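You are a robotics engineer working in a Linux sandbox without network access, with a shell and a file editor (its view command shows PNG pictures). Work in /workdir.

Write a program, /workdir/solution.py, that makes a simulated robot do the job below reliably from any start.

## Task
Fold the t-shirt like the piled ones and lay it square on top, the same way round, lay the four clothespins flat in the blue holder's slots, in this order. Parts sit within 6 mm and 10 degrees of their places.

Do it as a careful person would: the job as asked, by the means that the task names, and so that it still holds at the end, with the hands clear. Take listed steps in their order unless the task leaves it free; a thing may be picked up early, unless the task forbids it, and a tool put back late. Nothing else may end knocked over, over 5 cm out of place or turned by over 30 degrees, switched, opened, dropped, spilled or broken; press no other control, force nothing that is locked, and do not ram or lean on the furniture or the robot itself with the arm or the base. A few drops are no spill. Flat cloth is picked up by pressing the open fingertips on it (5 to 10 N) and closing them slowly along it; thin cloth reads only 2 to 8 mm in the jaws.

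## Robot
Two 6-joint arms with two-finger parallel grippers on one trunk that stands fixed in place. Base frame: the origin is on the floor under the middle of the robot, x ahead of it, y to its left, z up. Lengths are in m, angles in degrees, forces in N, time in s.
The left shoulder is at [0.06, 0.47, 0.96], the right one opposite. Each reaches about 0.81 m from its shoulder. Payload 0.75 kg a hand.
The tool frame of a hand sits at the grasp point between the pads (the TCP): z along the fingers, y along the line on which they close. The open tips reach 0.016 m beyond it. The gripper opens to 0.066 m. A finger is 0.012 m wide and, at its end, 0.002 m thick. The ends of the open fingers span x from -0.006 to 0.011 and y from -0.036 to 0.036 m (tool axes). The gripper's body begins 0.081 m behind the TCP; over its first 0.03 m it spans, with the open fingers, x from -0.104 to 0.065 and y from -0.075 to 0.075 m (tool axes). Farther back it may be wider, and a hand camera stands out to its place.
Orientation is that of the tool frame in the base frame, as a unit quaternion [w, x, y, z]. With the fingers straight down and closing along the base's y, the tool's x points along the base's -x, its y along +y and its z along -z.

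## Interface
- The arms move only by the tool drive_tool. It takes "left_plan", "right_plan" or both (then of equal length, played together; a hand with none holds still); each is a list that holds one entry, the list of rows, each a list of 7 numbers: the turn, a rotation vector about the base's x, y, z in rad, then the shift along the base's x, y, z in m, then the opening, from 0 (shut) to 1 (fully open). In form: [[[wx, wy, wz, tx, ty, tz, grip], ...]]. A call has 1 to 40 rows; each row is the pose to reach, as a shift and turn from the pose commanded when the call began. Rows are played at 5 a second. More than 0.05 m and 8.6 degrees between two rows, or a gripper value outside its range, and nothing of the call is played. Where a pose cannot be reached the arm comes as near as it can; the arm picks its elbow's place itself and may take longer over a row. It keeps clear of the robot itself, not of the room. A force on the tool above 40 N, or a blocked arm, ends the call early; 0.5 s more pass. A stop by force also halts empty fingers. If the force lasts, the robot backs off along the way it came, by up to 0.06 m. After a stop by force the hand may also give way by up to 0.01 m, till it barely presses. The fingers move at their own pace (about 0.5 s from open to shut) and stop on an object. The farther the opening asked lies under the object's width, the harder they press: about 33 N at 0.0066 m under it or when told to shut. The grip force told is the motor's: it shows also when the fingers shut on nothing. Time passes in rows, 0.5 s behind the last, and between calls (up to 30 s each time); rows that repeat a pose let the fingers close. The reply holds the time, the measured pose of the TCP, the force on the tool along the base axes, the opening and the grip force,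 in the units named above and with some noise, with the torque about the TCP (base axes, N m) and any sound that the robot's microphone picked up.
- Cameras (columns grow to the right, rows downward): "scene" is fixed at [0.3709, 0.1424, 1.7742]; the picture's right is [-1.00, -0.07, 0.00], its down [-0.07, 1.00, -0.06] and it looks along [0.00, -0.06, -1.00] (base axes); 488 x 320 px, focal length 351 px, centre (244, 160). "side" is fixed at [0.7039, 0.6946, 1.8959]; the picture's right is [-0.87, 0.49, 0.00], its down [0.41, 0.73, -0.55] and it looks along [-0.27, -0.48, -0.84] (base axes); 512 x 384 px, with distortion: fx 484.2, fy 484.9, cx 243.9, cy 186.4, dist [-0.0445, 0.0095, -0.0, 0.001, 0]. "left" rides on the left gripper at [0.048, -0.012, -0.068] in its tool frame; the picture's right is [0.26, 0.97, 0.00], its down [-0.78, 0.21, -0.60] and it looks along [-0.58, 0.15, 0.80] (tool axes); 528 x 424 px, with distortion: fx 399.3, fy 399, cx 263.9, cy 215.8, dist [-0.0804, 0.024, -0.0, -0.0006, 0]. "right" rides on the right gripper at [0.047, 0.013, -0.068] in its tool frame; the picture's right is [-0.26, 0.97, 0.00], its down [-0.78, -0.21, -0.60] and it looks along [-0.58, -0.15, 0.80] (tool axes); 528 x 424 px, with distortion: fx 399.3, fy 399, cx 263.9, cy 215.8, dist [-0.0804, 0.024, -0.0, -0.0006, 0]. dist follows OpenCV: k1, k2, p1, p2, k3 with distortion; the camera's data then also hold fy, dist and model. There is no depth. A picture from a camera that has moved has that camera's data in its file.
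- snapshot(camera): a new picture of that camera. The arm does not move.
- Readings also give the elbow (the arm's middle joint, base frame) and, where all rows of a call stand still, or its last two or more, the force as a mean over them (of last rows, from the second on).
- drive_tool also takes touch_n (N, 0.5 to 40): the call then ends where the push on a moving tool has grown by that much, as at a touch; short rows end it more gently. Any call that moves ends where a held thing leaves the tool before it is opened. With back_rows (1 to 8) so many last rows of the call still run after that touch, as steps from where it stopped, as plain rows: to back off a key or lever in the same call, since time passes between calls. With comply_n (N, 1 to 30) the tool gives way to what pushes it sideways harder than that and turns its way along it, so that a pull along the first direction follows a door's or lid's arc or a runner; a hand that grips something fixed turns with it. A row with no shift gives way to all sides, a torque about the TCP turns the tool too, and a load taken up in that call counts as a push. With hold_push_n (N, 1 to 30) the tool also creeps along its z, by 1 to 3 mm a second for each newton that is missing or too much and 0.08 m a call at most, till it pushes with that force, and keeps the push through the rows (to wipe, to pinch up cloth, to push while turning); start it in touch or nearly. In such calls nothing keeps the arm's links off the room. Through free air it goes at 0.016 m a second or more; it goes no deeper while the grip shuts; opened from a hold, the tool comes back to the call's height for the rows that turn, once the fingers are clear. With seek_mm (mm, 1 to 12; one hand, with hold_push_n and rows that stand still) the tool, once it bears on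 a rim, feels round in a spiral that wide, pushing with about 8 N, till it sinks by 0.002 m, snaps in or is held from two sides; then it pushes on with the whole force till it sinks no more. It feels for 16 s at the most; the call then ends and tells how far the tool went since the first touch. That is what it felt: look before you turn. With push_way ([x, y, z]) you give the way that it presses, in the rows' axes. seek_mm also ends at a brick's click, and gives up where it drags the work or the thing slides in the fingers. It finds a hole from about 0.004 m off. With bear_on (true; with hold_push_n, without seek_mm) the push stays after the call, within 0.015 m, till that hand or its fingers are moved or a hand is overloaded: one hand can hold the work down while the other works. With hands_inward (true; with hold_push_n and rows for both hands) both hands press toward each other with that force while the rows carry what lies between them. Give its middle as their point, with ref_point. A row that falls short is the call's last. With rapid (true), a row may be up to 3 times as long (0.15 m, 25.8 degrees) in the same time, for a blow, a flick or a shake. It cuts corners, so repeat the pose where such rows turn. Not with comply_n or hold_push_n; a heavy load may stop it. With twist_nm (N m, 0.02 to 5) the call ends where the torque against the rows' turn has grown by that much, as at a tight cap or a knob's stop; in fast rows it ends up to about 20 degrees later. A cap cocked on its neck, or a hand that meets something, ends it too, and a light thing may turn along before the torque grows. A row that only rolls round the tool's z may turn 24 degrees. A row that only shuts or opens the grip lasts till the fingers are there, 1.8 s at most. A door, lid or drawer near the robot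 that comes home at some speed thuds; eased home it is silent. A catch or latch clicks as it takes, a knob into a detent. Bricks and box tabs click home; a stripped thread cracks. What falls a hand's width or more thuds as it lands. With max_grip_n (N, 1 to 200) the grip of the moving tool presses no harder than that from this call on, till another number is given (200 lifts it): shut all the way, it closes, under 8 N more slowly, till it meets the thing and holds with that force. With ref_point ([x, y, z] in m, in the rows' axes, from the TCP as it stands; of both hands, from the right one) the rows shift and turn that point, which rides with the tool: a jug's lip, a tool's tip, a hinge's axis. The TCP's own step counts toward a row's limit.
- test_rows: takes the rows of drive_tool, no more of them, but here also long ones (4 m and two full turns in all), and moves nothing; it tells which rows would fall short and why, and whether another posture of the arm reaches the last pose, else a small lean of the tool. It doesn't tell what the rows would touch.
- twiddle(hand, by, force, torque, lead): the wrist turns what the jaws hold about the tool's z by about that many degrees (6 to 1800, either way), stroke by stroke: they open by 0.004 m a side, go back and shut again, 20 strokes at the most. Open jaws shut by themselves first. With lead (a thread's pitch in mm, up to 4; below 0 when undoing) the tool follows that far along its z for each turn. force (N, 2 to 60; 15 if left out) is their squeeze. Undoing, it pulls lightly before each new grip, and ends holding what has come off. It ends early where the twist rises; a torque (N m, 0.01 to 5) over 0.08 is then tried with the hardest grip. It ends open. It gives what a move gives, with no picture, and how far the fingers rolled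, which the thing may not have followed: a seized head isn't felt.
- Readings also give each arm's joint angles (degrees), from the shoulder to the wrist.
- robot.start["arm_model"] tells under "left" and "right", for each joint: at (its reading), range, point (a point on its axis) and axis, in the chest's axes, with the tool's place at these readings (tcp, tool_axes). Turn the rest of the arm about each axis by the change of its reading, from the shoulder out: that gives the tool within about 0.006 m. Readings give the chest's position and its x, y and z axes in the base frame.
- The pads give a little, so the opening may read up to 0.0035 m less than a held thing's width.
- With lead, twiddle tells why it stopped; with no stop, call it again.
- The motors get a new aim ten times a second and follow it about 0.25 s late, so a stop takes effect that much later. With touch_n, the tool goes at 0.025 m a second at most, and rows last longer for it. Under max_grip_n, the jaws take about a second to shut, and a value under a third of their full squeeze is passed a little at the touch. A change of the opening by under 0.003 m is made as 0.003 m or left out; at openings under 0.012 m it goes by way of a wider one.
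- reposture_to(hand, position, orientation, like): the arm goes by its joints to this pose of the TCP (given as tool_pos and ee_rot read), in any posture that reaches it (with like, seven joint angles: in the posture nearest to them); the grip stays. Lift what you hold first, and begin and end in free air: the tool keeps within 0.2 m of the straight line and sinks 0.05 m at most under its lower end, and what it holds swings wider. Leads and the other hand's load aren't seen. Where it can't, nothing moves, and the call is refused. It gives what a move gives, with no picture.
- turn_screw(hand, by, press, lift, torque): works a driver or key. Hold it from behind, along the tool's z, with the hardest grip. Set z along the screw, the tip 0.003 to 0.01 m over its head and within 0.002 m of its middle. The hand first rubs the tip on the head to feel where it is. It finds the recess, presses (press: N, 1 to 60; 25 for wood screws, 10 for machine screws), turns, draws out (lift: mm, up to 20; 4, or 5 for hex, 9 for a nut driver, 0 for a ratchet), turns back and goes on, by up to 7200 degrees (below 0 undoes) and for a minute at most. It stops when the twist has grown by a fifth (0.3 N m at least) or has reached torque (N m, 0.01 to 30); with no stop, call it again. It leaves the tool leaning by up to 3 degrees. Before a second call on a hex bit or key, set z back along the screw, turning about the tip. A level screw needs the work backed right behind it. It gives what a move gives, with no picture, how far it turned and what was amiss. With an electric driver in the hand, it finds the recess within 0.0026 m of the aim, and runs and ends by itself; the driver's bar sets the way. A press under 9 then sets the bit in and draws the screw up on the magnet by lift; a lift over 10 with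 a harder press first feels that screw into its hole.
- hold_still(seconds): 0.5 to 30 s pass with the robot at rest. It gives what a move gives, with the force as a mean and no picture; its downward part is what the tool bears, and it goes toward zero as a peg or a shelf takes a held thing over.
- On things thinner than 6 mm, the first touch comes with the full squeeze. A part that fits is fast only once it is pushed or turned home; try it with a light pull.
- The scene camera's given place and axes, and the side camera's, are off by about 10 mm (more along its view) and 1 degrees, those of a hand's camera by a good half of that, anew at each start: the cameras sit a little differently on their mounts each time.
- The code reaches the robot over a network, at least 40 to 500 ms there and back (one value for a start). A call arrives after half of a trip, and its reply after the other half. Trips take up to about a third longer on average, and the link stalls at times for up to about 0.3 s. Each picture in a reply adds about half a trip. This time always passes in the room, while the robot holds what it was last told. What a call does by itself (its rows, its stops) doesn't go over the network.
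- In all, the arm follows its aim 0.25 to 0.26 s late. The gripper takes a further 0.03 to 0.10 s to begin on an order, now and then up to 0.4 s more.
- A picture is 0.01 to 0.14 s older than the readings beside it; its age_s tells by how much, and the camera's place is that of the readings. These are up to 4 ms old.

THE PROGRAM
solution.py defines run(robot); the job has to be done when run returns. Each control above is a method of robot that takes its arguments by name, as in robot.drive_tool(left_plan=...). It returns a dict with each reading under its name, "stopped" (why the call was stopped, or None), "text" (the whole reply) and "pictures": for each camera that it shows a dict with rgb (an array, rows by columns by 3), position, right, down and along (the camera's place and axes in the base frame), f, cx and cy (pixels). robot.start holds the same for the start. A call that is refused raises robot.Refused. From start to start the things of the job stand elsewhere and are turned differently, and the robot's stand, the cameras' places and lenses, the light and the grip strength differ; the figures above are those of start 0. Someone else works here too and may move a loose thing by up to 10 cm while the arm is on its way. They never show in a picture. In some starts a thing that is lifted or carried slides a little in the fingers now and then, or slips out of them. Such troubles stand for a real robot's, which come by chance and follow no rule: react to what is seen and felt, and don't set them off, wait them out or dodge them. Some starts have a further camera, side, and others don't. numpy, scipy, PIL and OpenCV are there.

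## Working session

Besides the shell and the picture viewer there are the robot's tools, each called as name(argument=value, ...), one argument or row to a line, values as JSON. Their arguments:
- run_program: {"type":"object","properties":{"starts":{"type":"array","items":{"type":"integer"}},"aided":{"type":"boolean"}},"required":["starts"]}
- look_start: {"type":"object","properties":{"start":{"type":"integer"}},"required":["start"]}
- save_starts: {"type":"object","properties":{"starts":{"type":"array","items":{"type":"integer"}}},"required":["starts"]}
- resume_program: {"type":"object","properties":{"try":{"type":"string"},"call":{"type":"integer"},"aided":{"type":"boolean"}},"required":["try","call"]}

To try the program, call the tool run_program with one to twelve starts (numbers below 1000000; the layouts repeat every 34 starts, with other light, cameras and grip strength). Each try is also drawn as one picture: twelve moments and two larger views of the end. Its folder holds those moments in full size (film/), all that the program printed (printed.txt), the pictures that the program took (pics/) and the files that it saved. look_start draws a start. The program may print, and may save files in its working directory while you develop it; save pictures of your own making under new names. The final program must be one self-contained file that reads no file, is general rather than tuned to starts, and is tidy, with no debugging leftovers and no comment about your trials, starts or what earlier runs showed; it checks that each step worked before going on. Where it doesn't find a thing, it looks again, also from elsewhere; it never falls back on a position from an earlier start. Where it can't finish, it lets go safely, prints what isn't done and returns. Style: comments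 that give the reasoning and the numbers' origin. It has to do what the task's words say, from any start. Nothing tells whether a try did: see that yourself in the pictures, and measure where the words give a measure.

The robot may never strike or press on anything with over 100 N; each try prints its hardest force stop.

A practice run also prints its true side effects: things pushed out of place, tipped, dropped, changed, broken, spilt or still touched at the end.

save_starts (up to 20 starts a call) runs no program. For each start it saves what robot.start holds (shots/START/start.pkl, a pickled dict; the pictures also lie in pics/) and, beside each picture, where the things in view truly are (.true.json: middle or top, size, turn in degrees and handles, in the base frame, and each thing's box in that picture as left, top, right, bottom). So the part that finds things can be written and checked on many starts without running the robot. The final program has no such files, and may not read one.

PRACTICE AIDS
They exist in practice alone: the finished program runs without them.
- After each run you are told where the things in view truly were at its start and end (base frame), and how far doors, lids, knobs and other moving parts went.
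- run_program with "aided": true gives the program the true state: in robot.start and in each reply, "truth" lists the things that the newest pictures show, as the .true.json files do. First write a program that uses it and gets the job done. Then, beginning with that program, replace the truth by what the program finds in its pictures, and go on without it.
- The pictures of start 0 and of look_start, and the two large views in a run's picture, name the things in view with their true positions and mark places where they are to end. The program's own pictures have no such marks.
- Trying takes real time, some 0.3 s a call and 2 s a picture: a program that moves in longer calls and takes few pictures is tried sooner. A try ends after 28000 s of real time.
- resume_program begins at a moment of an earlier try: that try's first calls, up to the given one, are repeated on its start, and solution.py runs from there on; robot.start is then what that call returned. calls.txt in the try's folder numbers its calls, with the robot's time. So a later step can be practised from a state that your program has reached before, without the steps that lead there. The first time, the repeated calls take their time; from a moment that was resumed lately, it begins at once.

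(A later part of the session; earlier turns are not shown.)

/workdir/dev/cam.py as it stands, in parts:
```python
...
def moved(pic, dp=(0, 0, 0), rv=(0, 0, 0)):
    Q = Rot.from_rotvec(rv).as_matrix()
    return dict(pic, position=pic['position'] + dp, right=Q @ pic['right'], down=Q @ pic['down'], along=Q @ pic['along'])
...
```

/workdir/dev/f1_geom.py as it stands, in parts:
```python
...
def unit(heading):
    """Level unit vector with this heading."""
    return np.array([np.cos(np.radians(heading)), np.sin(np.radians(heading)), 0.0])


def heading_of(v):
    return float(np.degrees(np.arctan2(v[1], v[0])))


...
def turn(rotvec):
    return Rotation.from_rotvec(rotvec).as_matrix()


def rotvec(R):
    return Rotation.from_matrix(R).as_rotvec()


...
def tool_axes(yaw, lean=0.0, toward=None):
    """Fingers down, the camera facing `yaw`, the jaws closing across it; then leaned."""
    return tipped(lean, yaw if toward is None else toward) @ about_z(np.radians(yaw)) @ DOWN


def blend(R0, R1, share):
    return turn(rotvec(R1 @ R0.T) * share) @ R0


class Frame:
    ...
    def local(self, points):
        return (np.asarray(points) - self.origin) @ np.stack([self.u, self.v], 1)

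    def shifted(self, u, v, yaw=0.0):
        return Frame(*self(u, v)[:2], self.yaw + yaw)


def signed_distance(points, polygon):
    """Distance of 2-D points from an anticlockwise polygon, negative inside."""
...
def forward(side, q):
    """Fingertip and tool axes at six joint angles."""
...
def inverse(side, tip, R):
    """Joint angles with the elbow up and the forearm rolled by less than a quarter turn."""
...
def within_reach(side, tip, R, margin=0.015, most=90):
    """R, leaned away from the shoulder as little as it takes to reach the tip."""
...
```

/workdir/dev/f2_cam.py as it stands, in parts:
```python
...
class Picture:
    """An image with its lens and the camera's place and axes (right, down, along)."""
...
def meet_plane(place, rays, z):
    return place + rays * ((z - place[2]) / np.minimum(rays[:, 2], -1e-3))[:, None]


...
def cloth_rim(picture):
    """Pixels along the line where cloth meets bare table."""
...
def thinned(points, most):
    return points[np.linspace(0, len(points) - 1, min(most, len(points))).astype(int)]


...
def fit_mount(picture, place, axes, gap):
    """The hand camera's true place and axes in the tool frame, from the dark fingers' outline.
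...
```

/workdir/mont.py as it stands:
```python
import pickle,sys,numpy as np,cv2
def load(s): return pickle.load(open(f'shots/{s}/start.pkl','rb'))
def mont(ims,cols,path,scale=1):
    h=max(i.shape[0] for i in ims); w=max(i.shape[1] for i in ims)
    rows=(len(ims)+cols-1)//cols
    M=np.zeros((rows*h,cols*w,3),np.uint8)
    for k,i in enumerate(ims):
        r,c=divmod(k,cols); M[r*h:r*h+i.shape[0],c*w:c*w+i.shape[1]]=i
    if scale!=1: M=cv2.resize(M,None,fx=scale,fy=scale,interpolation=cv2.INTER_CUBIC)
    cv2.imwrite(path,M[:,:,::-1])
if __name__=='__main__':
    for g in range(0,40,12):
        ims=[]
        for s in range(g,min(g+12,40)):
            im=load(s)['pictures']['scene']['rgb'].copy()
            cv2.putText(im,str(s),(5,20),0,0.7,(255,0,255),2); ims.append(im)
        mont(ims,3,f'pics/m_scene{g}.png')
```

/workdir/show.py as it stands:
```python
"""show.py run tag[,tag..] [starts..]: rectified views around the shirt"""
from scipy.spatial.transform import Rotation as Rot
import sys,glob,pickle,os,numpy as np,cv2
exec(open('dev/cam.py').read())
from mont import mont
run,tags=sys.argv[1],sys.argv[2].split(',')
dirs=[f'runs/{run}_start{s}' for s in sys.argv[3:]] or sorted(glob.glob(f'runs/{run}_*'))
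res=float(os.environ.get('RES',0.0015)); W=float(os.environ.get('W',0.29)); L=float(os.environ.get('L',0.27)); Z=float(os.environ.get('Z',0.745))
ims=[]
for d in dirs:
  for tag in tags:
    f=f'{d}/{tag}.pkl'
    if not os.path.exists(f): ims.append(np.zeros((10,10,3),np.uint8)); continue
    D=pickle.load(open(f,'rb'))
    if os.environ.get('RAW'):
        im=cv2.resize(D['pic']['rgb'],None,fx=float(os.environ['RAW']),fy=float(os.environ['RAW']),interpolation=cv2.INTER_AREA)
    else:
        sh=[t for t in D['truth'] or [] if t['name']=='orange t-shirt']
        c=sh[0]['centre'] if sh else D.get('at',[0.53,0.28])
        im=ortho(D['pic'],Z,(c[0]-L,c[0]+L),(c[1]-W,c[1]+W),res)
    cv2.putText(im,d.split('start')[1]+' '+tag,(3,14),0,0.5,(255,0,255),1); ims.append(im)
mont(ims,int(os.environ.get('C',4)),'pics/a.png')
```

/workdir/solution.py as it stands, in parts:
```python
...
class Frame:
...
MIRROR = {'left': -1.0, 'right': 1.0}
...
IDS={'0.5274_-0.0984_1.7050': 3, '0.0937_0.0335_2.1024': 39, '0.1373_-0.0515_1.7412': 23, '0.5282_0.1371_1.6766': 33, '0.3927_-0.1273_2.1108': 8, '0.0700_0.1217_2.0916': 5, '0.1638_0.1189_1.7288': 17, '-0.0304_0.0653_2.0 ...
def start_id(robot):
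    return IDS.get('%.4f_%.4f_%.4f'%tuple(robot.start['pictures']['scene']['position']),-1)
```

View /workdir/pics/a.png

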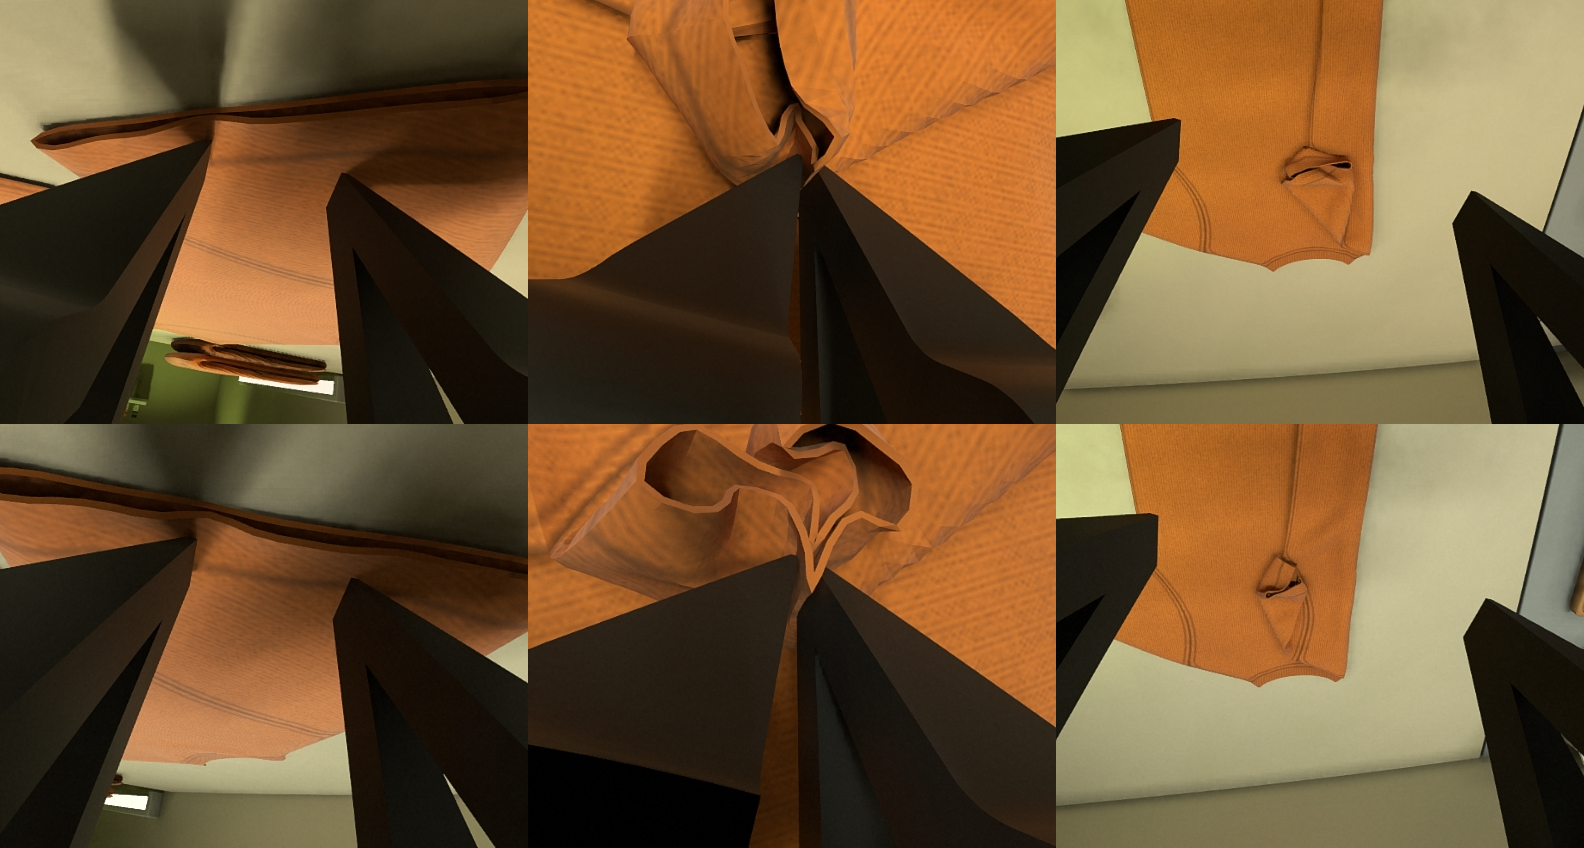

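```bash
cd /workdir
cat > dev/f3_arm.py <<'E'
# ---------------------------------------------------------------- arms

# Friction makes each joint stop short of its command by about this much, in the way it last moved.
DEAD_BAND = np.radians([0.5, 0.45, 0.4, 0.2, 0.35, 0.4])
ROW_STEP, ROW_TURN = 0.036, 6.5        # leaves room under drive_tool's 0.05 m and 8.6 degrees for the above


class Arm:
    """One arm, moved in true fingertip poses: its joints' errors and friction are allowed for."""

    def __init__(self, robot, side):
        self.robot, self.side = robot, side
        self.reading = robot.start
        self.grip = float(np.clip(self.gap / FULL_GAP, 0, 1))
        self.offsets = np.zeros(6)     # true minus read joint angles
        self.slack = np.zeros(6)       # how far each joint's command is ahead of the joint
        self.mount = None              # the hand camera's place and axes in the tool frame

    @property
    def gap(self):
        return self.reading[self.side + "_finger_gap"]

    @property
    def force(self):
        return np.array(self.reading[self.side + "_contact_force"])

    def read_pose(self):
        w, x, y, z = self.reading[self.side + "_ee_rot"]
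        R = Rotation.from_quat([x, y, z, w]).as_matrix()
        return np.array(self.reading[self.side + "_tool_pos"]) + R @ TIP, R

    @property
    def joints(self):
        return inverse(self.side, *self.read_pose())

    @property
    def tip(self):
        return forward(self.side, self.joints + self.offsets)[0]

    @property
    def axes(self):
        return forward(self.side, self.joints + self.offsets)[1]

    def send(self, rows, **options):
        """Play rows of turn, shift and opening. True if they ran to their end."""
        self.reading = self.robot.drive_tool(**{self.side + "_plan": [[list(map(float, r)) for r in rows]]}, **options)
        self.grip = float(rows[-1][6])
        if self.reading["stopped"]:
            self.slack = np.zeros(6)   # a stop sets the command to where the tool got
        return not self.reading["stopped"]

    def move(self, way, grip=None, pace=1.0, **options):
        """Go through poses (tip, axes) in straight lines, the opening changing evenly to `grip`."""
        poses = [(self.tip, self.axes)]
        for tip, R in way:
            tip0, R0 = poses[-1]
            swing = np.linalg.norm(rotvec(R @ R0.T))
            n = int(max((np.linalg.norm(tip - tip0) + TIP[2] * swing) / ROW_STEP, np.degrees(swing) / ROW_TURN) / pace) + 1
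            poses += [(tip0 + (tip - tip0) * k / n, blend(R0, R, k / n)) for k in range(1, n + 1)]
        grips = np.linspace(self.grip, self.grip if grip is None else grip, len(poses))
        for first in range(1, len(poses), 40):
            q, slack, rows = self.joints, self.slack, []
            tip0, R0 = forward(self.side, q + slack)
            for pose, opening in zip(poses[first:first + 40], grips[first:]):
                goal = inverse(self.side, *pose) - self.offsets
                slack = np.where(abs(goal - q) > np.radians(0.04), np.sign(goal - q) * DEAD_BAND, slack)
                q = goal
                tip, R = forward(self.side, q + slack)
                rows.append([*rotvec(R @ R0.T), *(tip - R @ TIP - tip0 + R0 @ TIP), opening])
            if not self.send(rows, **options):
                return False
            self.slack = np.clip(slack + q - self.joints, -DEAD_BAND, DEAD_BAND)
        return True

    def settle(self, tip, R, within=0.001):
        """Small moves until the fingertip is read at its goal."""
        for _ in range(4):
            if np.linalg.norm(self.tip - tip) < within or not self.move([(tip, R)]):
                break

    def look(self):
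        """A new picture from the hand camera, placed where the camera truly is."""
        self.reading = {**self.reading, **self.robot.snapshot(camera=self.side)}
        picture = Picture(self.reading["pictures"][self.side])
        tip, R = self.read_pose()
        picture.side, picture.joints, picture.gap = self.side, self.joints, self.gap
        picture.given_mount = R.T @ (picture.place - tip) + TIP, R.T @ picture.axes
        if self.mount is None:
            self.mount = picture.given_mount
        picture.place, picture.axes = camera_pose(self.side, picture.joints + self.offsets, self.mount)
        return picture

    def view_pose(self, spot, distance, yaw, lean):
        """The pose that shows a spot from this distance, above the fingertips in the picture."""
        R = tool_axes(yaw, lean)
        sight = np.array([-0.42, -0.15 * MIRROR[self.side], 0.89])
        tip = spot - R @ (sight * distance + [0.045, 0, -0.084])
        return tip, within_reach(self.side, tip, R)


def camera_pose(side, q, mount):
    tip, R = forward(side, q)
    return tip + R @ (mount[0] - TIP), R @ mount[1]

E
cat > dev/f4_calib.py <<'E'
# ---------------------------------------------------------------- the flat shirt, and calibration on it

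# Half the outline of the flat shirt as (u from the hem, v from its middle line), measured in the
# hand camera's pictures: hem corner, armpit, the cuff's two ends, shoulder, collar, nape.
HALF_SHIRT = [(0.0, 0.166), (0.265, 0.166), (0.250, 0.204), (0.342, 0.261), (0.3995, 0.163),
              (0.438, 0.067), (0.449, 0.054), (0.436, 0.026), (0.434, 0.0)]
SHIRT = np.array([(u, -v) for u, v in HALF_SHIRT] + HALF_SHIRT[-2::-1])
RIM_Z = TABLE + 0.003                  # the flat shirt's rim

# What is expected of each unknown: six joint offsets, then the hand camera's turn about the fingertips.
ARM_DOUBT = np.radians([1.0, 0.6, 0.5, 3.0, 2.0, 3.0, 0.3, 0.3, 0.05])


def robust_fit(misses, doubt, scales):
    """Least squares whose misses count less beyond each scale in turn; `doubt` holds the unknowns near 0."""
    x = np.zeros(len(doubt))
    for scale in scales:
        for _ in range(4):
            miss = misses(x)
            slope = np.stack([misses(x + step) - miss for step in np.eye(len(x)) * 1e-5], 1) / 1e-5
            weight = 1 / (1 + (miss / scale) ** 2) / scale ** 2
            x = x - np.linalg.solve(slope.T @ (slope * weight[:, None]) + np.diag(doubt ** -2.0),
                                    slope.T @ (weight * miss) + x / doubt ** 2)
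    return x


def calibrate(arms, pictures, shirt):
    """Fit the arms' joint offsets, and the shirt's place, to hand pictures of the flat shirt.

    The offsets, a few degrees at the wrist, hardly change during a job, so one fit serves all of it.
    Returns the shirt's frame and each picture's median miss.
    """
    for arm in arms:
        own = [p for p in pictures if p.side == arm.side]
        for p in own:
            p.fitted_mount = getattr(p, "fitted_mount", None) or fit_mount(p, *p.given_mount, p.gap)
        place, axes, _ = max((p.fitted_mount for p in own), key=lambda fitted: fitted[2])
        arm.mount = place, axes
    rims = [p.rays(thinned(rim, 80)) if len(rim := cloth_rim(p)) else np.zeros((0, 3)) for p in pictures]

    def model(x):
        frame = shirt.shifted(x[0], x[1], np.degrees(x[2]))
        return frame, {arm.side: (own[:6], (TIP + turn(own[6:]) @ (arm.mount[0] - TIP), turn(own[6:]) @ arm.mount[1]))
                       for arm, own in zip(arms, x[3:].reshape(-1, 9))}

    def misses(x):
        """For each picture, how far its rim lies off the outline, as an angle at the camera."""
        frame, fitted = model(x)
        for p, rays in zip(pictures, rims):
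            offsets, mount = fitted[p.side]
            place, axes = camera_pose(p.side, p.joints + offsets, mount)
            points = meet_plane(place, rays @ axes.T, RIM_Z)
            yield signed_distance(frame.local(points), SHIRT) / np.linalg.norm(points - place, axis=1)

    doubt = np.concatenate([[0.05, 0.05, 0.1]] + [ARM_DOUBT] * len(arms))
    x = robust_fit(lambda x: np.concatenate(list(misses(x))), doubt, (0.1, 0.05, 0.025, 0.012, 0.008))
    left_over = [float(np.median(abs(miss))) if len(miss) else np.inf for miss in misses(x)]
    frame, fitted = model(x)
    for arm in arms:
        arm.offsets, arm.mount = fitted[arm.side]
    return frame, left_over

E
cat > dev/dbg.py <<'E'
import pickle, time
LOG = open('log.txt', 'w')
np.set_printoptions(suppress=True, linewidth=170, precision=4)
def log(*a): print(*a, file=LOG, flush=True)
TRUTH = [None]
def thing(name):
    return [t for t in TRUTH[0] or [] if t['name'] == name]
def true_frame(truth):
    sh = [t for t in truth if t['name'] == 'orange t-shirt'][0]
    oc = np.array(sh['own_corners']); o = (oc[0] + oc[1]) / 2
    return Frame(o[0], o[1], heading_of(np.array(sh['neck']) - o))
def report(S, tag):
    sh = thing('orange t-shirt')
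    if not sh: log(tag, 'no truth'); return
    sh = sh[0]
    log('>>', tag, [tuple(int(round(1000 * x)) for x in [*S.local(np.array(p)), p[2] - TABLE]) for p in sh['own_corners'] + [sh['neck']]], sh['lies_open'], round((sh['top_z'] - TABLE) * 1000))
def keep(p, tag, at=None):
    pic = dict(rgb=p.rgb, f=p.K[0, 0], fy=p.K[1, 1], cx=p.K[0, 2], cy=p.K[1, 2], dist=p.dist, position=p.place, right=p.axes[:, 0], down=p.axes[:, 1], along=p.axes[:, 2])
    pickle.dump(dict(pic=pic, truth=TRUTH[0], at=at, extra={k: v for k, v in vars(p).items() if k != 'rgb'}), open(f'{tag}.pkl', 'wb'))
    return p
def snap(arm, tag, at=None):
    p = arm.look(); TRUTH[0] = arm.reading.get('truth'); return keep(p, tag, at)
def fixed(robot, cam, tag):
    if cam not in robot.start['pictures']: cam = 'scene'
    r = robot.snapshot(camera=cam); TRUTH[0] = r.get('truth'); return keep(Picture(r['pictures'][cam]), tag)
def show(arm, tag, S=None):
    r = arm.reading; tip = arm.tip
    if S is not None: tip = np.r_[S.local(tip), tip[2] - TABLE]
    log(f"{tag} t={r['clock']} w={time.time()%10000:.0f} {arm.side[0]} tip={(tip*1000).round(1)} z={arm.axes[:,2].round(2)} q={np.degrees(arm.joints).round()} F={arm.force} gap={arm.gap} gf={r[arm.side+'_grasp_force']} {(r.get('stopped') or '')[:70]}")
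LEFT_VIEWS = [(0.2, 0, 0.42, -15, -10), (0.25, 0.1, 0.3, -60, 0), (0.1, -0.05, 0.3, -90, -20), (0.3, -0.17, 0.25, -20, 20), (0.28, 0.1, 0.3, 60, 0), (0.02, 0.12, 0.2, 80, -10)]
RIGHT_VIEWS = [(0.2, -0.1, 0.45, 45, 10), (0.3, -0.2, 0.3, 40, 25), (0.2, -0.1, 0.45, 80, 10), (0.05, -0.12, 0.3, 130, 0)]
def setup(robot, both=False):
    L, R = Arm(robot, 'left'), Arm(robot, 'right'); S = true_frame(robot.start['truth']); pics = []
    for arm, views in ((L, LEFT_VIEWS), (R, RIGHT_VIEWS))[:1 + both]:
        for u, v, d, yaw, lean in views:
            arm.move([arm.view_pose(S(u, v), d, yaw, lean)]); pics.append(snap(arm, f'C{len(pics)}'))
        if both and arm is L: L.move([(np.array([0.3, 0.5, 1.0]), tool_axes(0))])
    if both: R.move([(np.array([0.3, -0.35, 1.0]), tool_axes(0))])
    S1, miss = calibrate([L, R][:1 + both], pics, S)
    log('calib', np.degrees(L.offsets).round(2), np.degrees(R.offsets).round(2), (S.local(S1.origin) * 1000).round(1), round(S1.yaw - S.yaw, 2), (np.array(miss) * 1000).round(1))
    return L, R, S1, S
E
cat > dev/x1.py <<'E'
def pinch(arm, spot, R, gap, S, push=6, tag='p'):
    op = gap / FULL_GAP
    arm.move([(spot + UP * 0.06, R)], grip=op)
    arm.move([(spot + UP * 0.02, R)])
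    arm.move([(spot + UP * 0.009, R)]); show(arm, 'hover0', S)
    arm.settle(spot + UP * 0.007, R); show(arm, 'hover', S)
    arm.send([[0, 0, 0, 0, 0, 0, op]] * 4, hold_push_n=push, push_way=[0, 0, -1], bear_on=True); show(arm, 'press', S)
    snap(arm, tag + 'a')
    wig = arm.axes[:, 0] * [1, 1, 0] * 0.0003; n = 5
    arm.send([[0, 0, 0, *(wig * (k % 2 * 2 - 1)), op * (1 - k / n)] for k in range(1, n + 1)] + [[0] * 7], hold_push_n=push, push_way=[0, 0, -1]); show(arm, 'pinch', S)
    snap(arm, tag + 'b')
CUFF0, CUFF1 = np.array([0.250, 0.204]), np.array([0.342, 0.261]); INW = np.array([0.527, -0.85])
V = {  # s, outer finger inset, gap, turn, tilt0, lean1, arc
 9:  (0.5, 0.004, 0.020, 32, 0, 45, 0.6),
 18: (0.5, 0.004, 0.030, 32, 0, 45, 0.6),
 33: (0.5, -0.004, 0.030, 32, 6, 45, 0.6),
 30: (0.5, -0.004, 0.020, 32, 9, 45, 0.6),
 6:  (0.3, 0.005, 0.024, 32, 0, 45, 0.6),
 24: (0.5, -0.004, 0.040, 32, 5, 45, 0.6),
 17: (0.5, 0.002, 0.026, 32, 3, 45, 0.6),
 20: (0.5, 0.006, 0.016, 32, 0, 45, 0.6),
}
def run(robot):
    L, _, S, T = setup(robot)
    v = V[start_id(robot)]; log(v); s, inset, gap, tn, tilt, lean1, arc = v
    edge = CUFF0 + s * (CUFF1 - CUFF0); u, w = edge + INW * (inset + gap / 2); log('aim', u, w)
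    R0 = tool_axes(S.yaw + tn, tilt, S.yaw + tn - 90)
    pinch(L, S(u, w), R0, gap, S)
    F = 0.0945; slack = 0.02
    u, w = edge + INW * (inset + gap); r = w - F
    R1 = tool_axes(S.yaw - tn, lean1, S.yaw - tn + 90)
    def way(a0, a1):
        out = []
        for a in np.arange(a0, a1 + 1, 15):
            p = S(u - 0.01 * a / 180, F + r * np.cos(np.radians(a)) + slack * a / 180, arc * r * np.sin(np.radians(a)) + 0.016)
            out.append((p, within_reach('left', p, blend(R0, R1, a / 180))))
        return out
    L.move(way(15, 90)); show(L, 'top', S); snap(L, 'top'); fixed(robot, 'side', 'tops'); report(T, 'top')
    L.move(way(105, 180)); show(L, 'down', S); snap(L, 'down'); fixed(robot, 'side', 'downs'); report(T, 'down')
    R = L.axes; p = L.tip
    L.send([[0] * 6 + [0.25]])
    L.move([(p - unit(S.yaw - tn + 90) * 0.03 + UP * 0.004, R), (p - unit(S.yaw - tn + 90) * 0.04 + UP * 0.06, R)], pace=0.5)
    L.move([L.view_pose(S(0.18, 0.03), 0.42, S.yaw - 15, -10)], grip=1)
    snap(L, 'V1'); report(T, 'V1')
E
cat > build.py <<'E'
"""build.py part... : joins dev parts into solution.py ('f' = all final parts); start_id maps saved starts"""
import sys,glob,pickle,os,json
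ids=json.load(open('ids.json'))
for f in glob.glob('shots/*/start.pkl'):
    s=int(f.split('/')[1])
    if s not in ids.values():
        ids['%.4f_%.4f_%.4f'%tuple(pickle.load(open(f,'rb'))['pictures']['scene']['position'])]=s
json.dump(ids,open('ids.json','w'))
files=[]
for p in sys.argv[1:]: files+=sorted(glob.glob('dev/f[0-9]*.py')) if p=='f' else sorted(glob.glob(f'dev/f[{p[1:]}]_*.py')) if p[0]=='f' else [f'dev/{p}.py']
src=''.join(open(f).read().rstrip('\n')+'\n\n\n' for f in files).rstrip('\n')+'\n'
if 'start_id(' in src:
    src+=f"\nIDS={ids}\ndef start_id(robot):\n    return IDS.get('%.4f_%.4f_%.4f'%tuple(robot.start['pictures']['scene']['position']),-1)\n"
compile(src,'solution.py','exec')
open('solution.py','w').write(src)
E
python3 build.py f dbg x1 && cat > t.py <<'E'
exec(open('solution.py').read())
import glob,types
for d in sorted(glob.glob('runs/007_*')):
    P=[];rb=types.SimpleNamespace()
    arms={}
    for f in sorted(glob.glob(d+'/C*.pkl')):
        D=pickle.load(open(f,'rb')); h=f.split('_')[-1][:-4]
        rb.start=D['read']; rb.snapshot=lambda camera: dict(D['read'],pictures={h:D['pic']})
        arms.setdefault(h,Arm(rb,h)); P.append(arms[h].look()); tr=D['truth'] if len(P)==1 else tr
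    S=true_frame(tr)
    for sub in (range(18),[0,1,3,7,8,5,11,17,12,15]):
        t=time.time(); S1,m=calibrate(list(arms.values()),[P[i] for i in sub],S.shifted(0.015,-0.01,2))
        print(d,round(time.time()-t,1),[np.degrees(a.offsets).round(1) for a in arms.values()],(S.local(S1.origin)*1000).round(1),(np.array(m)*1000).round(1))
E
python3 t.py
```

```text
runs/007_start17 4.9 [array([ 0.4, -0.1,  0.1, -2.8,  2.6,  1.3]), array([-0.1, -0.5,  0.2,  1.1,  1.8, -1.4])] [-7.8  2. ] [1.4 1.3 0.8 1.2 2.3 0.9 2.3 4.3 2.7 3.3 4.3 1.6 1.7 0.9 1.6 2.  1.4 2.7]
runs/007_start17 1.2 [array([ 0.3, -0.2,  0.4, -2.7,  2.5,  1.1]), array([ 0. , -0.6,  0.4,  1.1,  1.7, -1.1])] [-8.6  2.4] [1.2 1.4 1.2 2.  2.3 0.7 1.7 2.2 1.5 2. ]
runs/007_start20 4.4 [array([-0.2, -0.1, -0.3,  0.7,  0.2, -0.5]), array([-1.4, -0.2, -0.4,  3.1,  1.5,  2.7])] [1.8 0.6] [2.  1.9 3.6 2.2 2.5 2.1 4.7 4.2 1.4 1.6 4.5 1.5 2.  1.3 2.  2.  4.  2.9]
runs/007_start20 1.3 [array([-0.1,  0. , -0.5,  0.7,  0.1, -0.8]), array([-1.3, -0.5,  0.1,  3.1,  1.3,  3. ])] [1.9 0.1] [2.4 1.6 2.1 1.4 2.5 0.8 1.7 1.9 3.3 1.9]
runs/007_start30 4.3 [array([-1.3, -0.3,  0.1,  4.4, -0.9,  0.8]), array([ 0.5, -0.1,  0.2, -2.4, -0. ,  1.9])] [ 2.3 -3.5] [2.2 2.2 1.6 0.8 2.9 2.1 3.3 2.2 1.4 1.  2.8 1.1 1.9 1.4 3.5 0.9 2.  2.7]
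runs/007_start30 1.3 [array([-1.3, -0.3,  0.2,  4.4, -1.1,  0.6]), array([ 0.4, -0.1,  0.3, -2.4, -0.1,  1.8])] [ 2.4 -3.9] [2.2 2.5 1.3 1.  1.7 0.7 1.3 2.3 1.3 0.8]
runs/007_start6 4.5 [array([-1.5, -0.4,  0.1,  3.9, -0.9, -3.8]), array([ 0.4, -0.5,  0.1, -1.1, -1.3,  3.6])] [ 4.1 -0.2] [2.7 2.4 3.2 0.7 3.3 1.5 4.2 3.7 2.6 0.9 2.7 1.2 1.9 1.  1.3 1.5 1.5 2.6]
runs/007_start6 1.3 [array([-1.4, -0.5,  0.2,  4. , -1.1, -4. ]), array([ 0.4, -0.7,  0.4, -1.1, -1.2,  3.8])] [ 3.1 -1.2] [2.7 2.6 1.3 1.6 2.3 0.7 1.2 1.9 2.  1.3]
```

run_program(
  starts=[9,18,33,30,6,24,17,20],
  aided=true,
)

```text
start 9: the program ran to its end; ended at 46 s after 33 calls; force stops 0; side effects: none; picture: runs/009_start9/film.png
truly, at the start (base frame, m): orange t-shirt middle [0.452, 0.281, 0.742], its own corners (two of the hem, then the upper outer ends) [[0.214, 0.124, 0.742], [0.228, 0.457, 0.742], [0.577, 0.528, 0.743], [0.556, 0.024, 0.743]], the middle of its top edge [0.655, 0.273, 0.742], 100% lying open; blue holder middle [0.286, -0.257, 0.746], turned -179.0 degrees; clothespin middle [0.271, 0.03, 0.748], turned 84.0 degrees; clothespin middle [0.253, -0.106, 0.748], turned -101.0 degrees; clothespin middle [0.33, -0.106, 0.748], turned 127.0 degrees; clothespin middle [0.439, 0.002, 0.748], turned 161.0 degrees; folded orange t-shirt middle [0.508, -0.198, 0.771], turned -87.0 degrees; folded orange t-shirt middle [0.519, -0.192, 0.75], turned -89.0 degrees
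truly, at the end (base frame, m): orange t-shirt middle [0.44, 0.261, 0.742], its own corners (two of the hem, then the upper outer ends) [[0.194, 0.125, 0.742], [0.236, 0.455, 0.742], [0.582, 0.49, 0.741], [0.533, 0.007, 0.742]], the middle of its top edge [0.631, 0.238, 0.742], 100% lying open; blue holder middle [0.286, -0.257, 0.746], turned -179.0 degrees; clothespin middle [0.271, 0.03, 0.748], turned 84.0 degrees; clothespin middle [0.253, -0.106, 0.748], turned -101.0 degrees; clothespin middle [0.33, -0.106, 0.748], turned 127.0 degrees; clothespin middle [0.439, 0.002, 0.748], turned 161.0 degrees; folded orange t-shirt middle [0.508, -0.198, 0.771], turned -87.0 degrees; folded orange t-shirt middle [0.519, -0.192, 0.75], turned -89.0 degrees

start 18: the program ran to its end; ended at 52 s after 33 calls; force stops 0; side effects: none; picture: runs/009_start18/film.png
truly, at the start (base frame, m): orange t-shirt middle [0.47, 0.326, 0.742], its own corners (two of the hem, then the upper outer ends) [[0.23, 0.172, 0.742], [0.248, 0.505, 0.742], [0.599, 0.571, 0.743], [0.571, 0.068, 0.743]], the middle of its top edge [0.672, 0.315, 0.742], 100% lying open; blue holder middle [0.283, -0.195, 0.746], turned -92.0 degrees; clothespin middle [0.401, -0.199, 0.748], turned -113.0 degrees; clothespin middle [0.281, 0.02, 0.748], turned -68.0 degrees; clothespin middle [0.348, -0.021, 0.748], turned 95.0 degrees; clothespin middle [0.399, 0.018, 0.748], turned -74.0 degrees; folded orange t-shirt middle [0.584, -0.099, 0.771], turned -115.0 degrees; folded orange t-shirt middle [0.593, -0.094, 0.75], turned -117.0 degrees
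truly, at the end (base frame, m): orange t-shirt middle [0.456, 0.297, 0.745], its own corners (two of the hem, then the upper outer ends) [[0.221, 0.177, 0.742], [0.241, 0.453, 0.753], [0.546, 0.277, 0.768], [0.563, 0.07, 0.742]], the middle of its top edge [0.653, 0.305, 0.742], 80% lying open; blue holder middle [0.283, -0.195, 0.746], turned -92.0 degrees; clothespin middle [0.401, -0.199, 0.748], turned -113.0 degrees; clothespin middle [0.281, 0.02, 0.748], turned -68.0 degrees; clothespin middle [0.348, -0.021, 0.748], turned 95.0 degrees; clothespin middle [0.399, 0.018, 0.748], turned -74.0 degrees; folded orange t-shirt middle [0.584, -0.099, 0.771], turned -115.0 degrees; folded orange t-shirt middle [0.593, -0.094, 0.75], turned -117.0 degrees

start 33: the program ran to its end; ended at 46 s after 31 calls; force stops 0; side effects: none; picture: runs/009_start33/film.png
truly, at the start (base frame, m): orange t-shirt middle [0.438, 0.225, 0.742], its own corners (two of the hem, then the upper outer ends) [[0.209, 0.056, 0.742], [0.204, 0.389, 0.742], [0.55, 0.479, 0.743], [0.556, -0.023, 0.743]], the middle of its top edge [0.641, 0.228, 0.742], 100% lying open; blue holder middle [0.286, -0.255, 0.746], turned -79.0 degrees; clothespin middle [0.251, -0.063, 0.748], turned 94.0 degrees; clothespin middle [0.302, -0.114, 0.748], turned -94.0 degrees; clothespin middle [0.354, -0.117, 0.748], turned 87.0 degrees; clothespin middle [0.411, -0.098, 0.748], turned -64.0 degrees; folded orange t-shirt middle [0.604, -0.144, 0.771], turned -105.0 degrees; folded orange t-shirt middle [0.614, -0.143, 0.75], turned -107.0 degrees
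truly, at the end (base frame, m): orange t-shirt middle [0.426, 0.192, 0.744], its own corners (two of the hem, then the upper outer ends) [[0.197, 0.057, 0.742], [0.204, 0.337, 0.754], [0.504, 0.167, 0.764], [0.552, -0.022, 0.742]], the middle of its top edge [0.619, 0.203, 0.742], 80% lying open; blue holder middle [0.286, -0.255, 0.746], turned -79.0 degrees; clothespin middle [0.251, -0.063, 0.748], turned 94.0 degrees; clothespin middle [0.302, -0.114, 0.748], turned -94.0 degrees; clothespin middle [0.354, -0.117, 0.748], turned 87.0 degrees; clothespin middle [0.411, -0.098, 0.748], turned -64.0 degrees; folded orange t-shirt middle [0.604, -0.144, 0.771], turned -105.0 degrees; folded orange t-shirt middle [0.614, -0.143, 0.75], turned -107.0 degrees

start 30: the program ran to its end; ended at 40 s after 33 calls; force stops 0; side effects: none; picture: runs/009_start30/film.png
truly, at the start (base frame, m): orange t-shirt middle [0.497, 0.295, 0.742], its own corners (two of the hem, then the upper outer ends) [[0.271, 0.121, 0.742], [0.26, 0.454, 0.742], [0.603, 0.552, 0.743], [0.621, 0.047, 0.743]], the middle of its top edge [0.7, 0.303, 0.742], 100% lying open; blue holder middle [0.283, -0.248, 0.746], turned 13.0 degrees; clothespin middle [0.373, -0.021, 0.748], turned 61.0 degrees; clothespin middle [0.281, -0.11, 0.748], turned -83.0 degrees; clothespin middle [0.265, -0.026, 0.748], turned 180.0 degrees; clothespin middle [0.377, -0.097, 0.748], turned 11.0 degrees; folded orange t-shirt middle [0.59, -0.137, 0.771], turned -105.0 degrees; folded orange t-shirt middle [0.599, -0.137, 0.75], turned -108.0 degrees
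truly, at the end (base frame, m): orange t-shirt middle [0.482, 0.256, 0.744], its own corners (two of the hem, then the upper outer ends) [[0.252, 0.122, 0.742], [0.26, 0.395, 0.753], [0.562, 0.236, 0.746], [0.594, 0.026, 0.742]], the middle of its top edge [0.68, 0.272, 0.742], 83% lying open; blue holder middle [0.283, -0.248, 0.746], turned 13.0 degrees; clothespin middle [0.373, -0.021, 0.748], turned 61.0 degrees; clothespin middle [0.281, -0.11, 0.748], turned -83.0 degrees; clothespin middle [0.265, -0.026, 0.748], turned 180.0 degrees; clothespin middle [0.377, -0.097, 0.748], turned 11.0 degrees; folded orange t-shirt middle [0.59, -0.137, 0.771], turned -105.0 degrees; folded orange t-shirt middle [0.599, -0.137, 0.75], turned -108.0 degrees

start 6: the program ran to its end; ended at 55 s after 29 calls; force stops 0; side effects: none; picture: runs/009_start6/film.png
truly, at the start (base frame, m): orange t-shirt middle [0.494, 0.239, 0.742], its own corners (two of the hem, then the upper outer ends) [[0.255, 0.083, 0.742], [0.271, 0.416, 0.742], [0.621, 0.485, 0.743], [0.597, -0.019, 0.743]], the middle of its top edge [0.697, 0.229, 0.742], 100% lying open; blue holder middle [0.322, -0.287, 0.746], turned 168.0 degrees; clothespin middle [0.298, -0.042, 0.748], turned -112.0 degrees; clothespin middle [0.266, -0.176, 0.748], turned -16.0 degrees; clothespin middle [0.41, -0.047, 0.748], turned 104.0 degrees; clothespin middle [0.344, -0.157, 0.748], turned -94.0 degrees; folded orange t-shirt middle [0.603, -0.251, 0.771], turned -79.0 degrees; folded orange t-shirt middle [0.614, -0.238, 0.75], turned -82.0 degrees
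truly, at the end (base frame, m): orange t-shirt middle [0.49, 0.216, 0.744], its own corners (two of the hem, then the upper outer ends) [[0.256, 0.085, 0.742], [0.266, 0.353, 0.747], [0.587, 0.186, 0.751], [0.6, -0.013, 0.742]], the middle of its top edge [0.692, 0.235, 0.742], 83% lying open; blue holder middle [0.322, -0.287, 0.746], turned 168.0 degrees; clothespin middle [0.298, -0.042, 0.748], turned -112.0 degrees; clothespin middle [0.266, -0.176, 0.748], turned -16.0 degrees; clothespin middle [0.41, -0.047, 0.748], turned 104.0 degrees; clothespin middle [0.344, -0.157, 0.748], turned -94.0 degrees; folded orange t-shirt middle [0.603, -0.251, 0.771], turned -79.0 degrees; folded orange t-shirt middle [0.614, -0.238, 0.75], turned -82.0 degrees

start 24: the program ran to its end; ended at 42 s after 32 calls; force stops 0; side effects: none; picture: runs/009_start24/film.png
truly, at the start (base frame, m): orange t-shirt middle [0.503, 0.28, 0.742], its own corners (two of the hem, then the upper outer ends) [[0.286, 0.094, 0.742], [0.258, 0.426, 0.742], [0.596, 0.541, 0.743], [0.639, 0.038, 0.743]], the middle of its top edge [0.705, 0.297, 0.742], 100% lying open; blue holder middle [0.308, -0.233, 0.746], turned 22.0 degrees; clothespin middle [0.234, -0.026, 0.748], turned 75.0 degrees; clothespin middle [0.293, -0.071, 0.748], turned -89.0 degrees; clothespin middle [0.37, -0.014, 0.748], turned 102.0 degrees; clothespin middle [0.503, -0.037, 0.748], turned 16.0 degrees; folded orange t-shirt middle [0.527, -0.201, 0.771], turned -86.0 degrees; folded orange t-shirt middle [0.54, -0.195, 0.75], turned -88.0 degrees
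truly, at the end (base frame, m): orange t-shirt middle [0.495, 0.248, 0.745], its own corners (two of the hem, then the upper outer ends) [[0.28, 0.096, 0.742], [0.263, 0.363, 0.747], [0.573, 0.236, 0.771], [0.633, 0.039, 0.742]], the middle of its top edge [0.686, 0.271, 0.742], 79% lying open; blue holder middle [0.308, -0.233, 0.746], turned 22.0 degrees; clothespin middle [0.234, -0.026, 0.748], turned 75.0 degrees; clothespin middle [0.293, -0.071, 0.748], turned -89.0 degrees; clothespin middle [0.37, -0.014, 0.748], turned 102.0 degrees; clothespin middle [0.503, -0.037, 0.748], turned 16.0 degrees; folded orange t-shirt middle [0.527, -0.201, 0.771], turned -86.0 degrees; folded orange t-shirt middle [0.54, -0.195, 0.75], turned -88.0 degrees

start 17: the program ran to its end; ended at 53 s after 33 calls; force stops 0; side effects: none; picture: runs/009_start17/film.png
truly, at the start (base frame, m): orange t-shirt middle [0.495, 0.208, 0.742], its own corners (two of the hem, then the upper outer ends) [[0.277, 0.025, 0.742], [0.251, 0.357, 0.742], [0.59, 0.469, 0.743], [0.629, -0.034, 0.743]], the middle of its top edge [0.697, 0.224, 0.742], 100% lying open; blue holder middle [0.289, -0.309, 0.746], turned -82.0 degrees; clothespin middle [0.324, -0.051, 0.748], turned 109.0 degrees; clothespin middle [0.254, -0.03, 0.748], turned -71.0 degrees; clothespin middle [0.256, -0.148, 0.748], turned 64.0 degrees; clothespin middle [0.391, -0.198, 0.748], turned -75.0 degrees; folded orange t-shirt middle [0.63, -0.215, 0.771], turned -70.0 degrees; folded orange t-shirt middle [0.639, -0.206, 0.75], turned -72.0 degrees
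truly, at the end (base frame, m): orange t-shirt middle [0.485, 0.175, 0.745], its own corners (two of the hem, then the upper outer ends) [[0.266, 0.026, 0.742], [0.252, 0.308, 0.755], [0.566, 0.178, 0.774], [0.616, -0.041, 0.742]], the middle of its top edge [0.682, 0.212, 0.742], 81% lying open; blue holder middle [0.289, -0.309, 0.746], turned -82.0 degrees; clothespin middle [0.324, -0.051, 0.748], turned 109.0 degrees; clothespin middle [0.254, -0.03, 0.748], turned -71.0 degrees; clothespin middle [0.256, -0.148, 0.748], turned 64.0 degrees; clothespin middle [0.391, -0.198, 0.748], turned -75.0 degrees; folded orange t-shirt middle [0.63, -0.215, 0.771], turned -70.0 degrees; folded orange t-shirt middle [0.639, -0.206, 0.75], turned -72.0 degrees

start 20: the program ran to its end; ended at 48 s after 33 calls; force stops 0; side effects: none; picture: runs/009_start20/film.png
truly, at the start (base frame, m): orange t-shirt middle [0.504, 0.249, 0.742], its own corners (two of the hem, then the upper outer ends) [[0.267, 0.091, 0.742], [0.278, 0.423, 0.742], [0.627, 0.497, 0.743], [0.61, -0.007, 0.743]], the middle of its top edge [0.707, 0.242, 0.742], 100% lying open; blue holder middle [0.377, -0.292, 0.746], turned 170.0 degrees; clothespin middle [0.29, -0.132, 0.748], turned 73.0 degrees; clothespin middle [0.353, -0.052, 0.748], turned -90.0 degrees; clothespin middle [0.44, -0.036, 0.748], turned -56.0 degrees; clothespin middle [0.533, -0.085, 0.748], turned 155.0 degrees; folded orange t-shirt middle [0.587, -0.249, 0.771], turned -89.0 degrees; folded orange t-shirt middle [0.597, -0.245, 0.75], turned -91.0 degrees
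truly, at the end (base frame, m): orange t-shirt middle [0.489, 0.226, 0.742], its own corners (two of the hem, then the upper outer ends) [[0.242, 0.091, 0.742], [0.287, 0.42, 0.742], [0.629, 0.457, 0.741], [0.579, -0.032, 0.742]], the middle of its top edge [0.682, 0.209, 0.742], 100% lying open; blue holder middle [0.377, -0.292, 0.746], turned 170.0 degrees; clothespin middle [0.29, -0.132, 0.748], turned 73.0 degrees; clothespin middle [0.353, -0.052, 0.748], turned -90.0 degrees; clothespin middle [0.44, -0.036, 0.748], turned -56.0 degrees; clothespin middle [0.533, -0.085, 0.748], turned 155.0 degrees; folded orange t-shirt middle [0.587, -0.249, 0.771], turned -89.0 degrees; folded orange t-shirt middle [0.597, -0.245, 0.75], turned -91.0 degrees
```

```bash
cd /workdir && for s in 9 30 6; do cut -c1-190 runs/009_start$s/log.txt; done; grep -h -e '>> V1' -e ^pinch runs/009_*/log.txt | cut -c1-170; C=4 RES=0.0016 python3 show.py 009 V1; cp pics/a.png pics/b.png; RAW=0.42 C=8 python3 show.py 009 pa,pb,top,down
```

```text
calib [-0.03 -0.85  0.88  2.21  0.54 -3.5 ] [0. 0. 0. 0. 0. 0.] [-8.1 -3.1] -0.66 [1.3 1.8 0.7 1.4 2.5 1.6]
(0.5, 0.004, 0.02, 32, 0, 45, 0.6)
aim 0.30337800000000004 0.2206
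hover0 t=24.2 w=6838 l tip=[302.7 220.6   6.1] z=[-0.  0. -1.] q=[-3. 41. 89. -2. 50. 30.] F=[0.8 0.9 3.3] gap=0.0204 gf=0.2 
hover t=28.2 w=6895 l tip=[302.3 220.6   6.9] z=[-0. -0. -1.] q=[-3. 41. 89. -2. 51. 29.] F=[-2.3 -0.7  0.9] gap=0.02 gf=0.0 
press t=29.9 w=6918 l tip=[305.8 222.    5.4] z=[ 0.01  0.   -1.  ] q=[-3. 41. 89. -2. 49. 29.] F=[-5.4 -0.7  8.4] gap=0.0204 gf=0.2 
pinch t=32.9 w=6968 l tip=[308.2 223.3   5.6] z=[ 0.02 -0.   -1.  ] q=[-3. 41. 88. -2. 49. 29.] F=[-1.8 -0.6  6.9] gap=0.0 gf=21.0 
top t=35.6 w=6996 l tip=[295.3 100.3  72.6] z=[ 0.1   0.39 -0.92] q=[ 23.  35.  87. -28.  63.  37.] F=[-4.2  2.8  1. ] gap=0.0 gf=20.9 
>> top [(1, -166, 2), (0, 167, 2), (344, 253, 1), (346, -251, 2), (433, 2, 2)] 1.0 10
down t=38.5 w=7003 l tip=[296.   -6.4   9.4] z=[ 0.4   0.58 -0.71] q=[ 42.  51.  81. -52.  65.  39.] F=[ 0.9 -0.8  1.4] gap=0.0 gf=21.6 
>> down [(1, -166, 2), (0, 167, 2), (344, 253, 1), (346, -251, 2), (433, 2, 2)] 1.0 10
>> V1 [(-20, -166, 2), (8, 165, 2), (353, 214, 1), (323, -271, 2), (412, -36, 2)] 1.0 16
calib [-0.06 -0.58  0.46  4.47 -1.33  0.53] [0. 0. 0. 0. 0. 0.] [-2.1 -8. ] -1.42 [2.8 3.3 1.2 1.2 2.2 0.7]
(0.5, -0.004, 0.02, 32, 9, 45, 0.6)
aim 0.29916200000000004 0.2274
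hover0 t=20.8 w=6801 l tip=[296.7 227.4   5. ] z=[ 0.08 -0.13 -0.99] q=[-8. 44. 83.  6. 52. 17.] F=[ 0.6 -0.1 12.7] gap=0.02 gf=0.1 
hover t=24.0 w=6850 l tip=[297.5 230.8   5.2] z=[ 0.08 -0.13 -0.99] q=[-9. 44. 83.  6. 52. 16.] F=[-3.5  0.   1.3] gap=0.02 gf=0.4 
press t=25.4 w=6872 l tip=[299.1 231.6   5. ] z=[ 0.09 -0.13 -0.99] q=[-9. 44. 83.  6. 51. 17.] F=[-9.2 -2.1 11.9] gap=0.0203 gf=0.3 
pinch t=28.1 w=6921 l tip=[303.3 233.5   5. ] z=[ 0.1  -0.13 -0.99] q=[-9. 44. 83.  6. 50. 16.] F=[-3.3 -1.   7.6] gap=0.002 gf=32.4 
top t=31.3 w=6975 l tip=[290.5 103.9  73.9] z=[ 0.1   0.31 -0.94] q=[ 18.  39.  79. -26.  65.  28.] F=[-7.   1.8  0.2] gap=0.002 gf=31.8 
>> top [(3, -166, 2), (-1, 168, 3), (339, 101, 78), (348, -248, 2), (433, 6, 2)] 0.96 88
down t=34.6 w=7044 l tip=[295.3 -10.7   9.9] z=[ 0.37  0.6  -0.71] q=[ 38.  58.  66. -52.  72.  28.] F=[ 0.4 -0.2  1.2] gap=0.002 gf=32.1 
>> down [(3, -166, 2), (-3, 104, 7), (317, -32, 5), (348, -248, 2), (433, 6, 2)] 0.84 23
>> V1 [(-19, -165, 2), (-2, 108, 13), (294, -62, 6), (319, -273, 2), (414, -30, 2)] 0.83 24
calib [-0.05 -0.96  0.83  4.08 -1.48 -4.12] [0. 0. 0. 0. 0. 0.] [-2.9 -5.9] -1.34 [2.5 3.  1.  2.  3.9 0.9]
(0.3, 0.005, 0.024, 32, 0, 45, 0.6)
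aim 0.286559 0.20665
hover0 t=26.5 w=6799 l tip=[285.8 206.7   7.5] z=[-0.  0. -1.] q=[ 5. 46. 78. -4. 58. 36.] F=[-4.1  0.6  3.3] gap=0.0241 gf=0.0 
hover t=26.5 w=6799 l tip=[285.8 206.7   7.5] z=[-0.  0. -1.] q=[ 5. 46. 78. -4. 58. 36.] F=[-4.1  0.6  3.3] gap=0.0241 gf=0.0 
press t=28.3 w=6830 l tip=[289.4 206.5   6.7] z=[ 0.01  0.   -1.  ] q=[ 5. 46. 78. -4. 57. 37.] F=[-5.1  1.3  8.8] gap=0.0242 gf=0.1 
pinch t=36.0 w=6968 l tip=[290.6 205.6   7. ] z=[ 0.02 -0.   -1.  ] q=[ 5. 46. 78. -4. 57. 37.] F=[-4.1  0.8  6.1] gap=0.0047 gf=4.8 
top t=38.9 w=7016 l tip=[278.7 103.8  68.6] z=[ 0.11  0.38 -0.92] q=[ 26.  44.  73. -29.  71.  37.] F=[-5.   2.3  1. ] gap=0.0043 gf=3.4 
>> top [(3, -165, 2), (1, 169, 5), (297, 155, 57), (349, -246, 2), (432, 8, 2)] 0.94 80
down t=42.2 w=7080 l tip=[284.8  10.5  13.7] z=[ 0.42  0.56 -0.72] q=[ 42.  58.  66. -52.  71.  32.] F=[ 0.7 -1.3  0.8] gap=0.0029 gf=33.1 
>> down [(3, -165, 2), (-2, 103, 7), (346, -7, 28), (349, -246, 2), (432, 8, 2)] 0.83 33
>> V1 [(1, -165, 2), (-2, 104, 7), (327, -48, 11), (349, -246, 2), (429, 6, 2)] 0.83 23
pinch t=36.6 w=6946 l tip=[310.8 221.    2.4] z=[ 0.05 -0.04 -1.  ] q=[ 2. 42. 87.  6. 46. 37.] F=[-1.5 -0.2  7.9] gap=0.0025 gf=22.3 
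>> V1 [(-11, -165, 2), (-3, 118, 15), (300, -36, 34), (333, -258, 2), (418, -11, 2)] 0.81 38
pinch t=40.2 w=7113 l tip=[317.7 215.8   2.6] z=[ 0.04  0.01 -1.  ] q=[-8. 46. 78.  2. 54. 20.] F=[-3.6  0.2  7.6] gap=0.0051 gf=3.2 
>> V1 [(-9, -162, 2), (-4, 114, 13), (310, -45, 28), (338, -251, 2), (415, -11, 2)] 0.8 36
pinch t=34.3 w=6963 l tip=[302.8 215.8   5.3] z=[ 0.01 -0.01 -1.  ] q=[ 1. 49. 71. -0. 60. 31.] F=[-0.2  0.1  7.8] gap=0.0 gf=23.8 
>> V1 [(-25, -167, 2), (9, 163, 2), (349, 212, 1), (316, -278, 2), (411, -34, 2)] 1.0 13
pinch t=28.6 w=6901 l tip=[306.8 221.2   5.3] z=[ 0.06 -0.07 -1.  ] q=[-7. 43. 84.  6. 49. 25.] F=[-0.1  0.2  6. ] gap=0.0032 gf=27.7 
>> V1 [(-6, -164, 2), (0, 103, 7), (298, -50, 31), (341, -251, 2), (413, -24, 2)] 0.79 39
pinch t=28.1 w=6921 l tip=[303.3 233.5   5. ] z=[ 0.1  -0.13 -0.99] q=[-9. 44. 83.  6. 50. 16.] F=[-3.3 -1.   7.6] gap=0.002 gf=32.4 
>> V1 [(-19, -165, 2), (-2, 108, 13), (294, -62, 6), (319, -273, 2), (414, -30, 2)] 0.83 24
pinch t=32.9 w=6964 l tip=[309.7 222.9   2.4] z=[ 0.08 -0.1  -0.99] q=[ -1.  35. 100.   9.  39.  27.] F=[-1.6 -1.5  7.5] gap=0.005 gf=7.6 
>> V1 [(-12, -165, 2), (-1, 115, 14), (297, -59, 24), (342, -249, 2), (412, -25, 2)] 0.8 24
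pinch t=36.0 w=6968 l tip=[290.6 205.6   7. ] z=[ 0.02 -0.   -1.  ] q=[ 5. 46. 78. -4. 57. 37.] F=[-4.1  0.8  6.1] gap=0.0047 gf=4.8 
>> V1 [(1, -165, 2), (-2, 104, 7), (327, -48, 11), (349, -246, 2), (429, 6, 2)] 0.83 23
pinch t=32.9 w=6968 l tip=[308.2 223.3   5.6] z=[ 0.02 -0.   -1.  ] q=[-3. 41. 88. -2. 49. 29.] F=[-1.8 -0.6  6.9] gap=0.0 gf=21.0 
>> V1 [(-20, -166, 2), (8, 165, 2), (353, 214, 1), (323, -271, 2), (412, -36, 2)] 1.0 16
```

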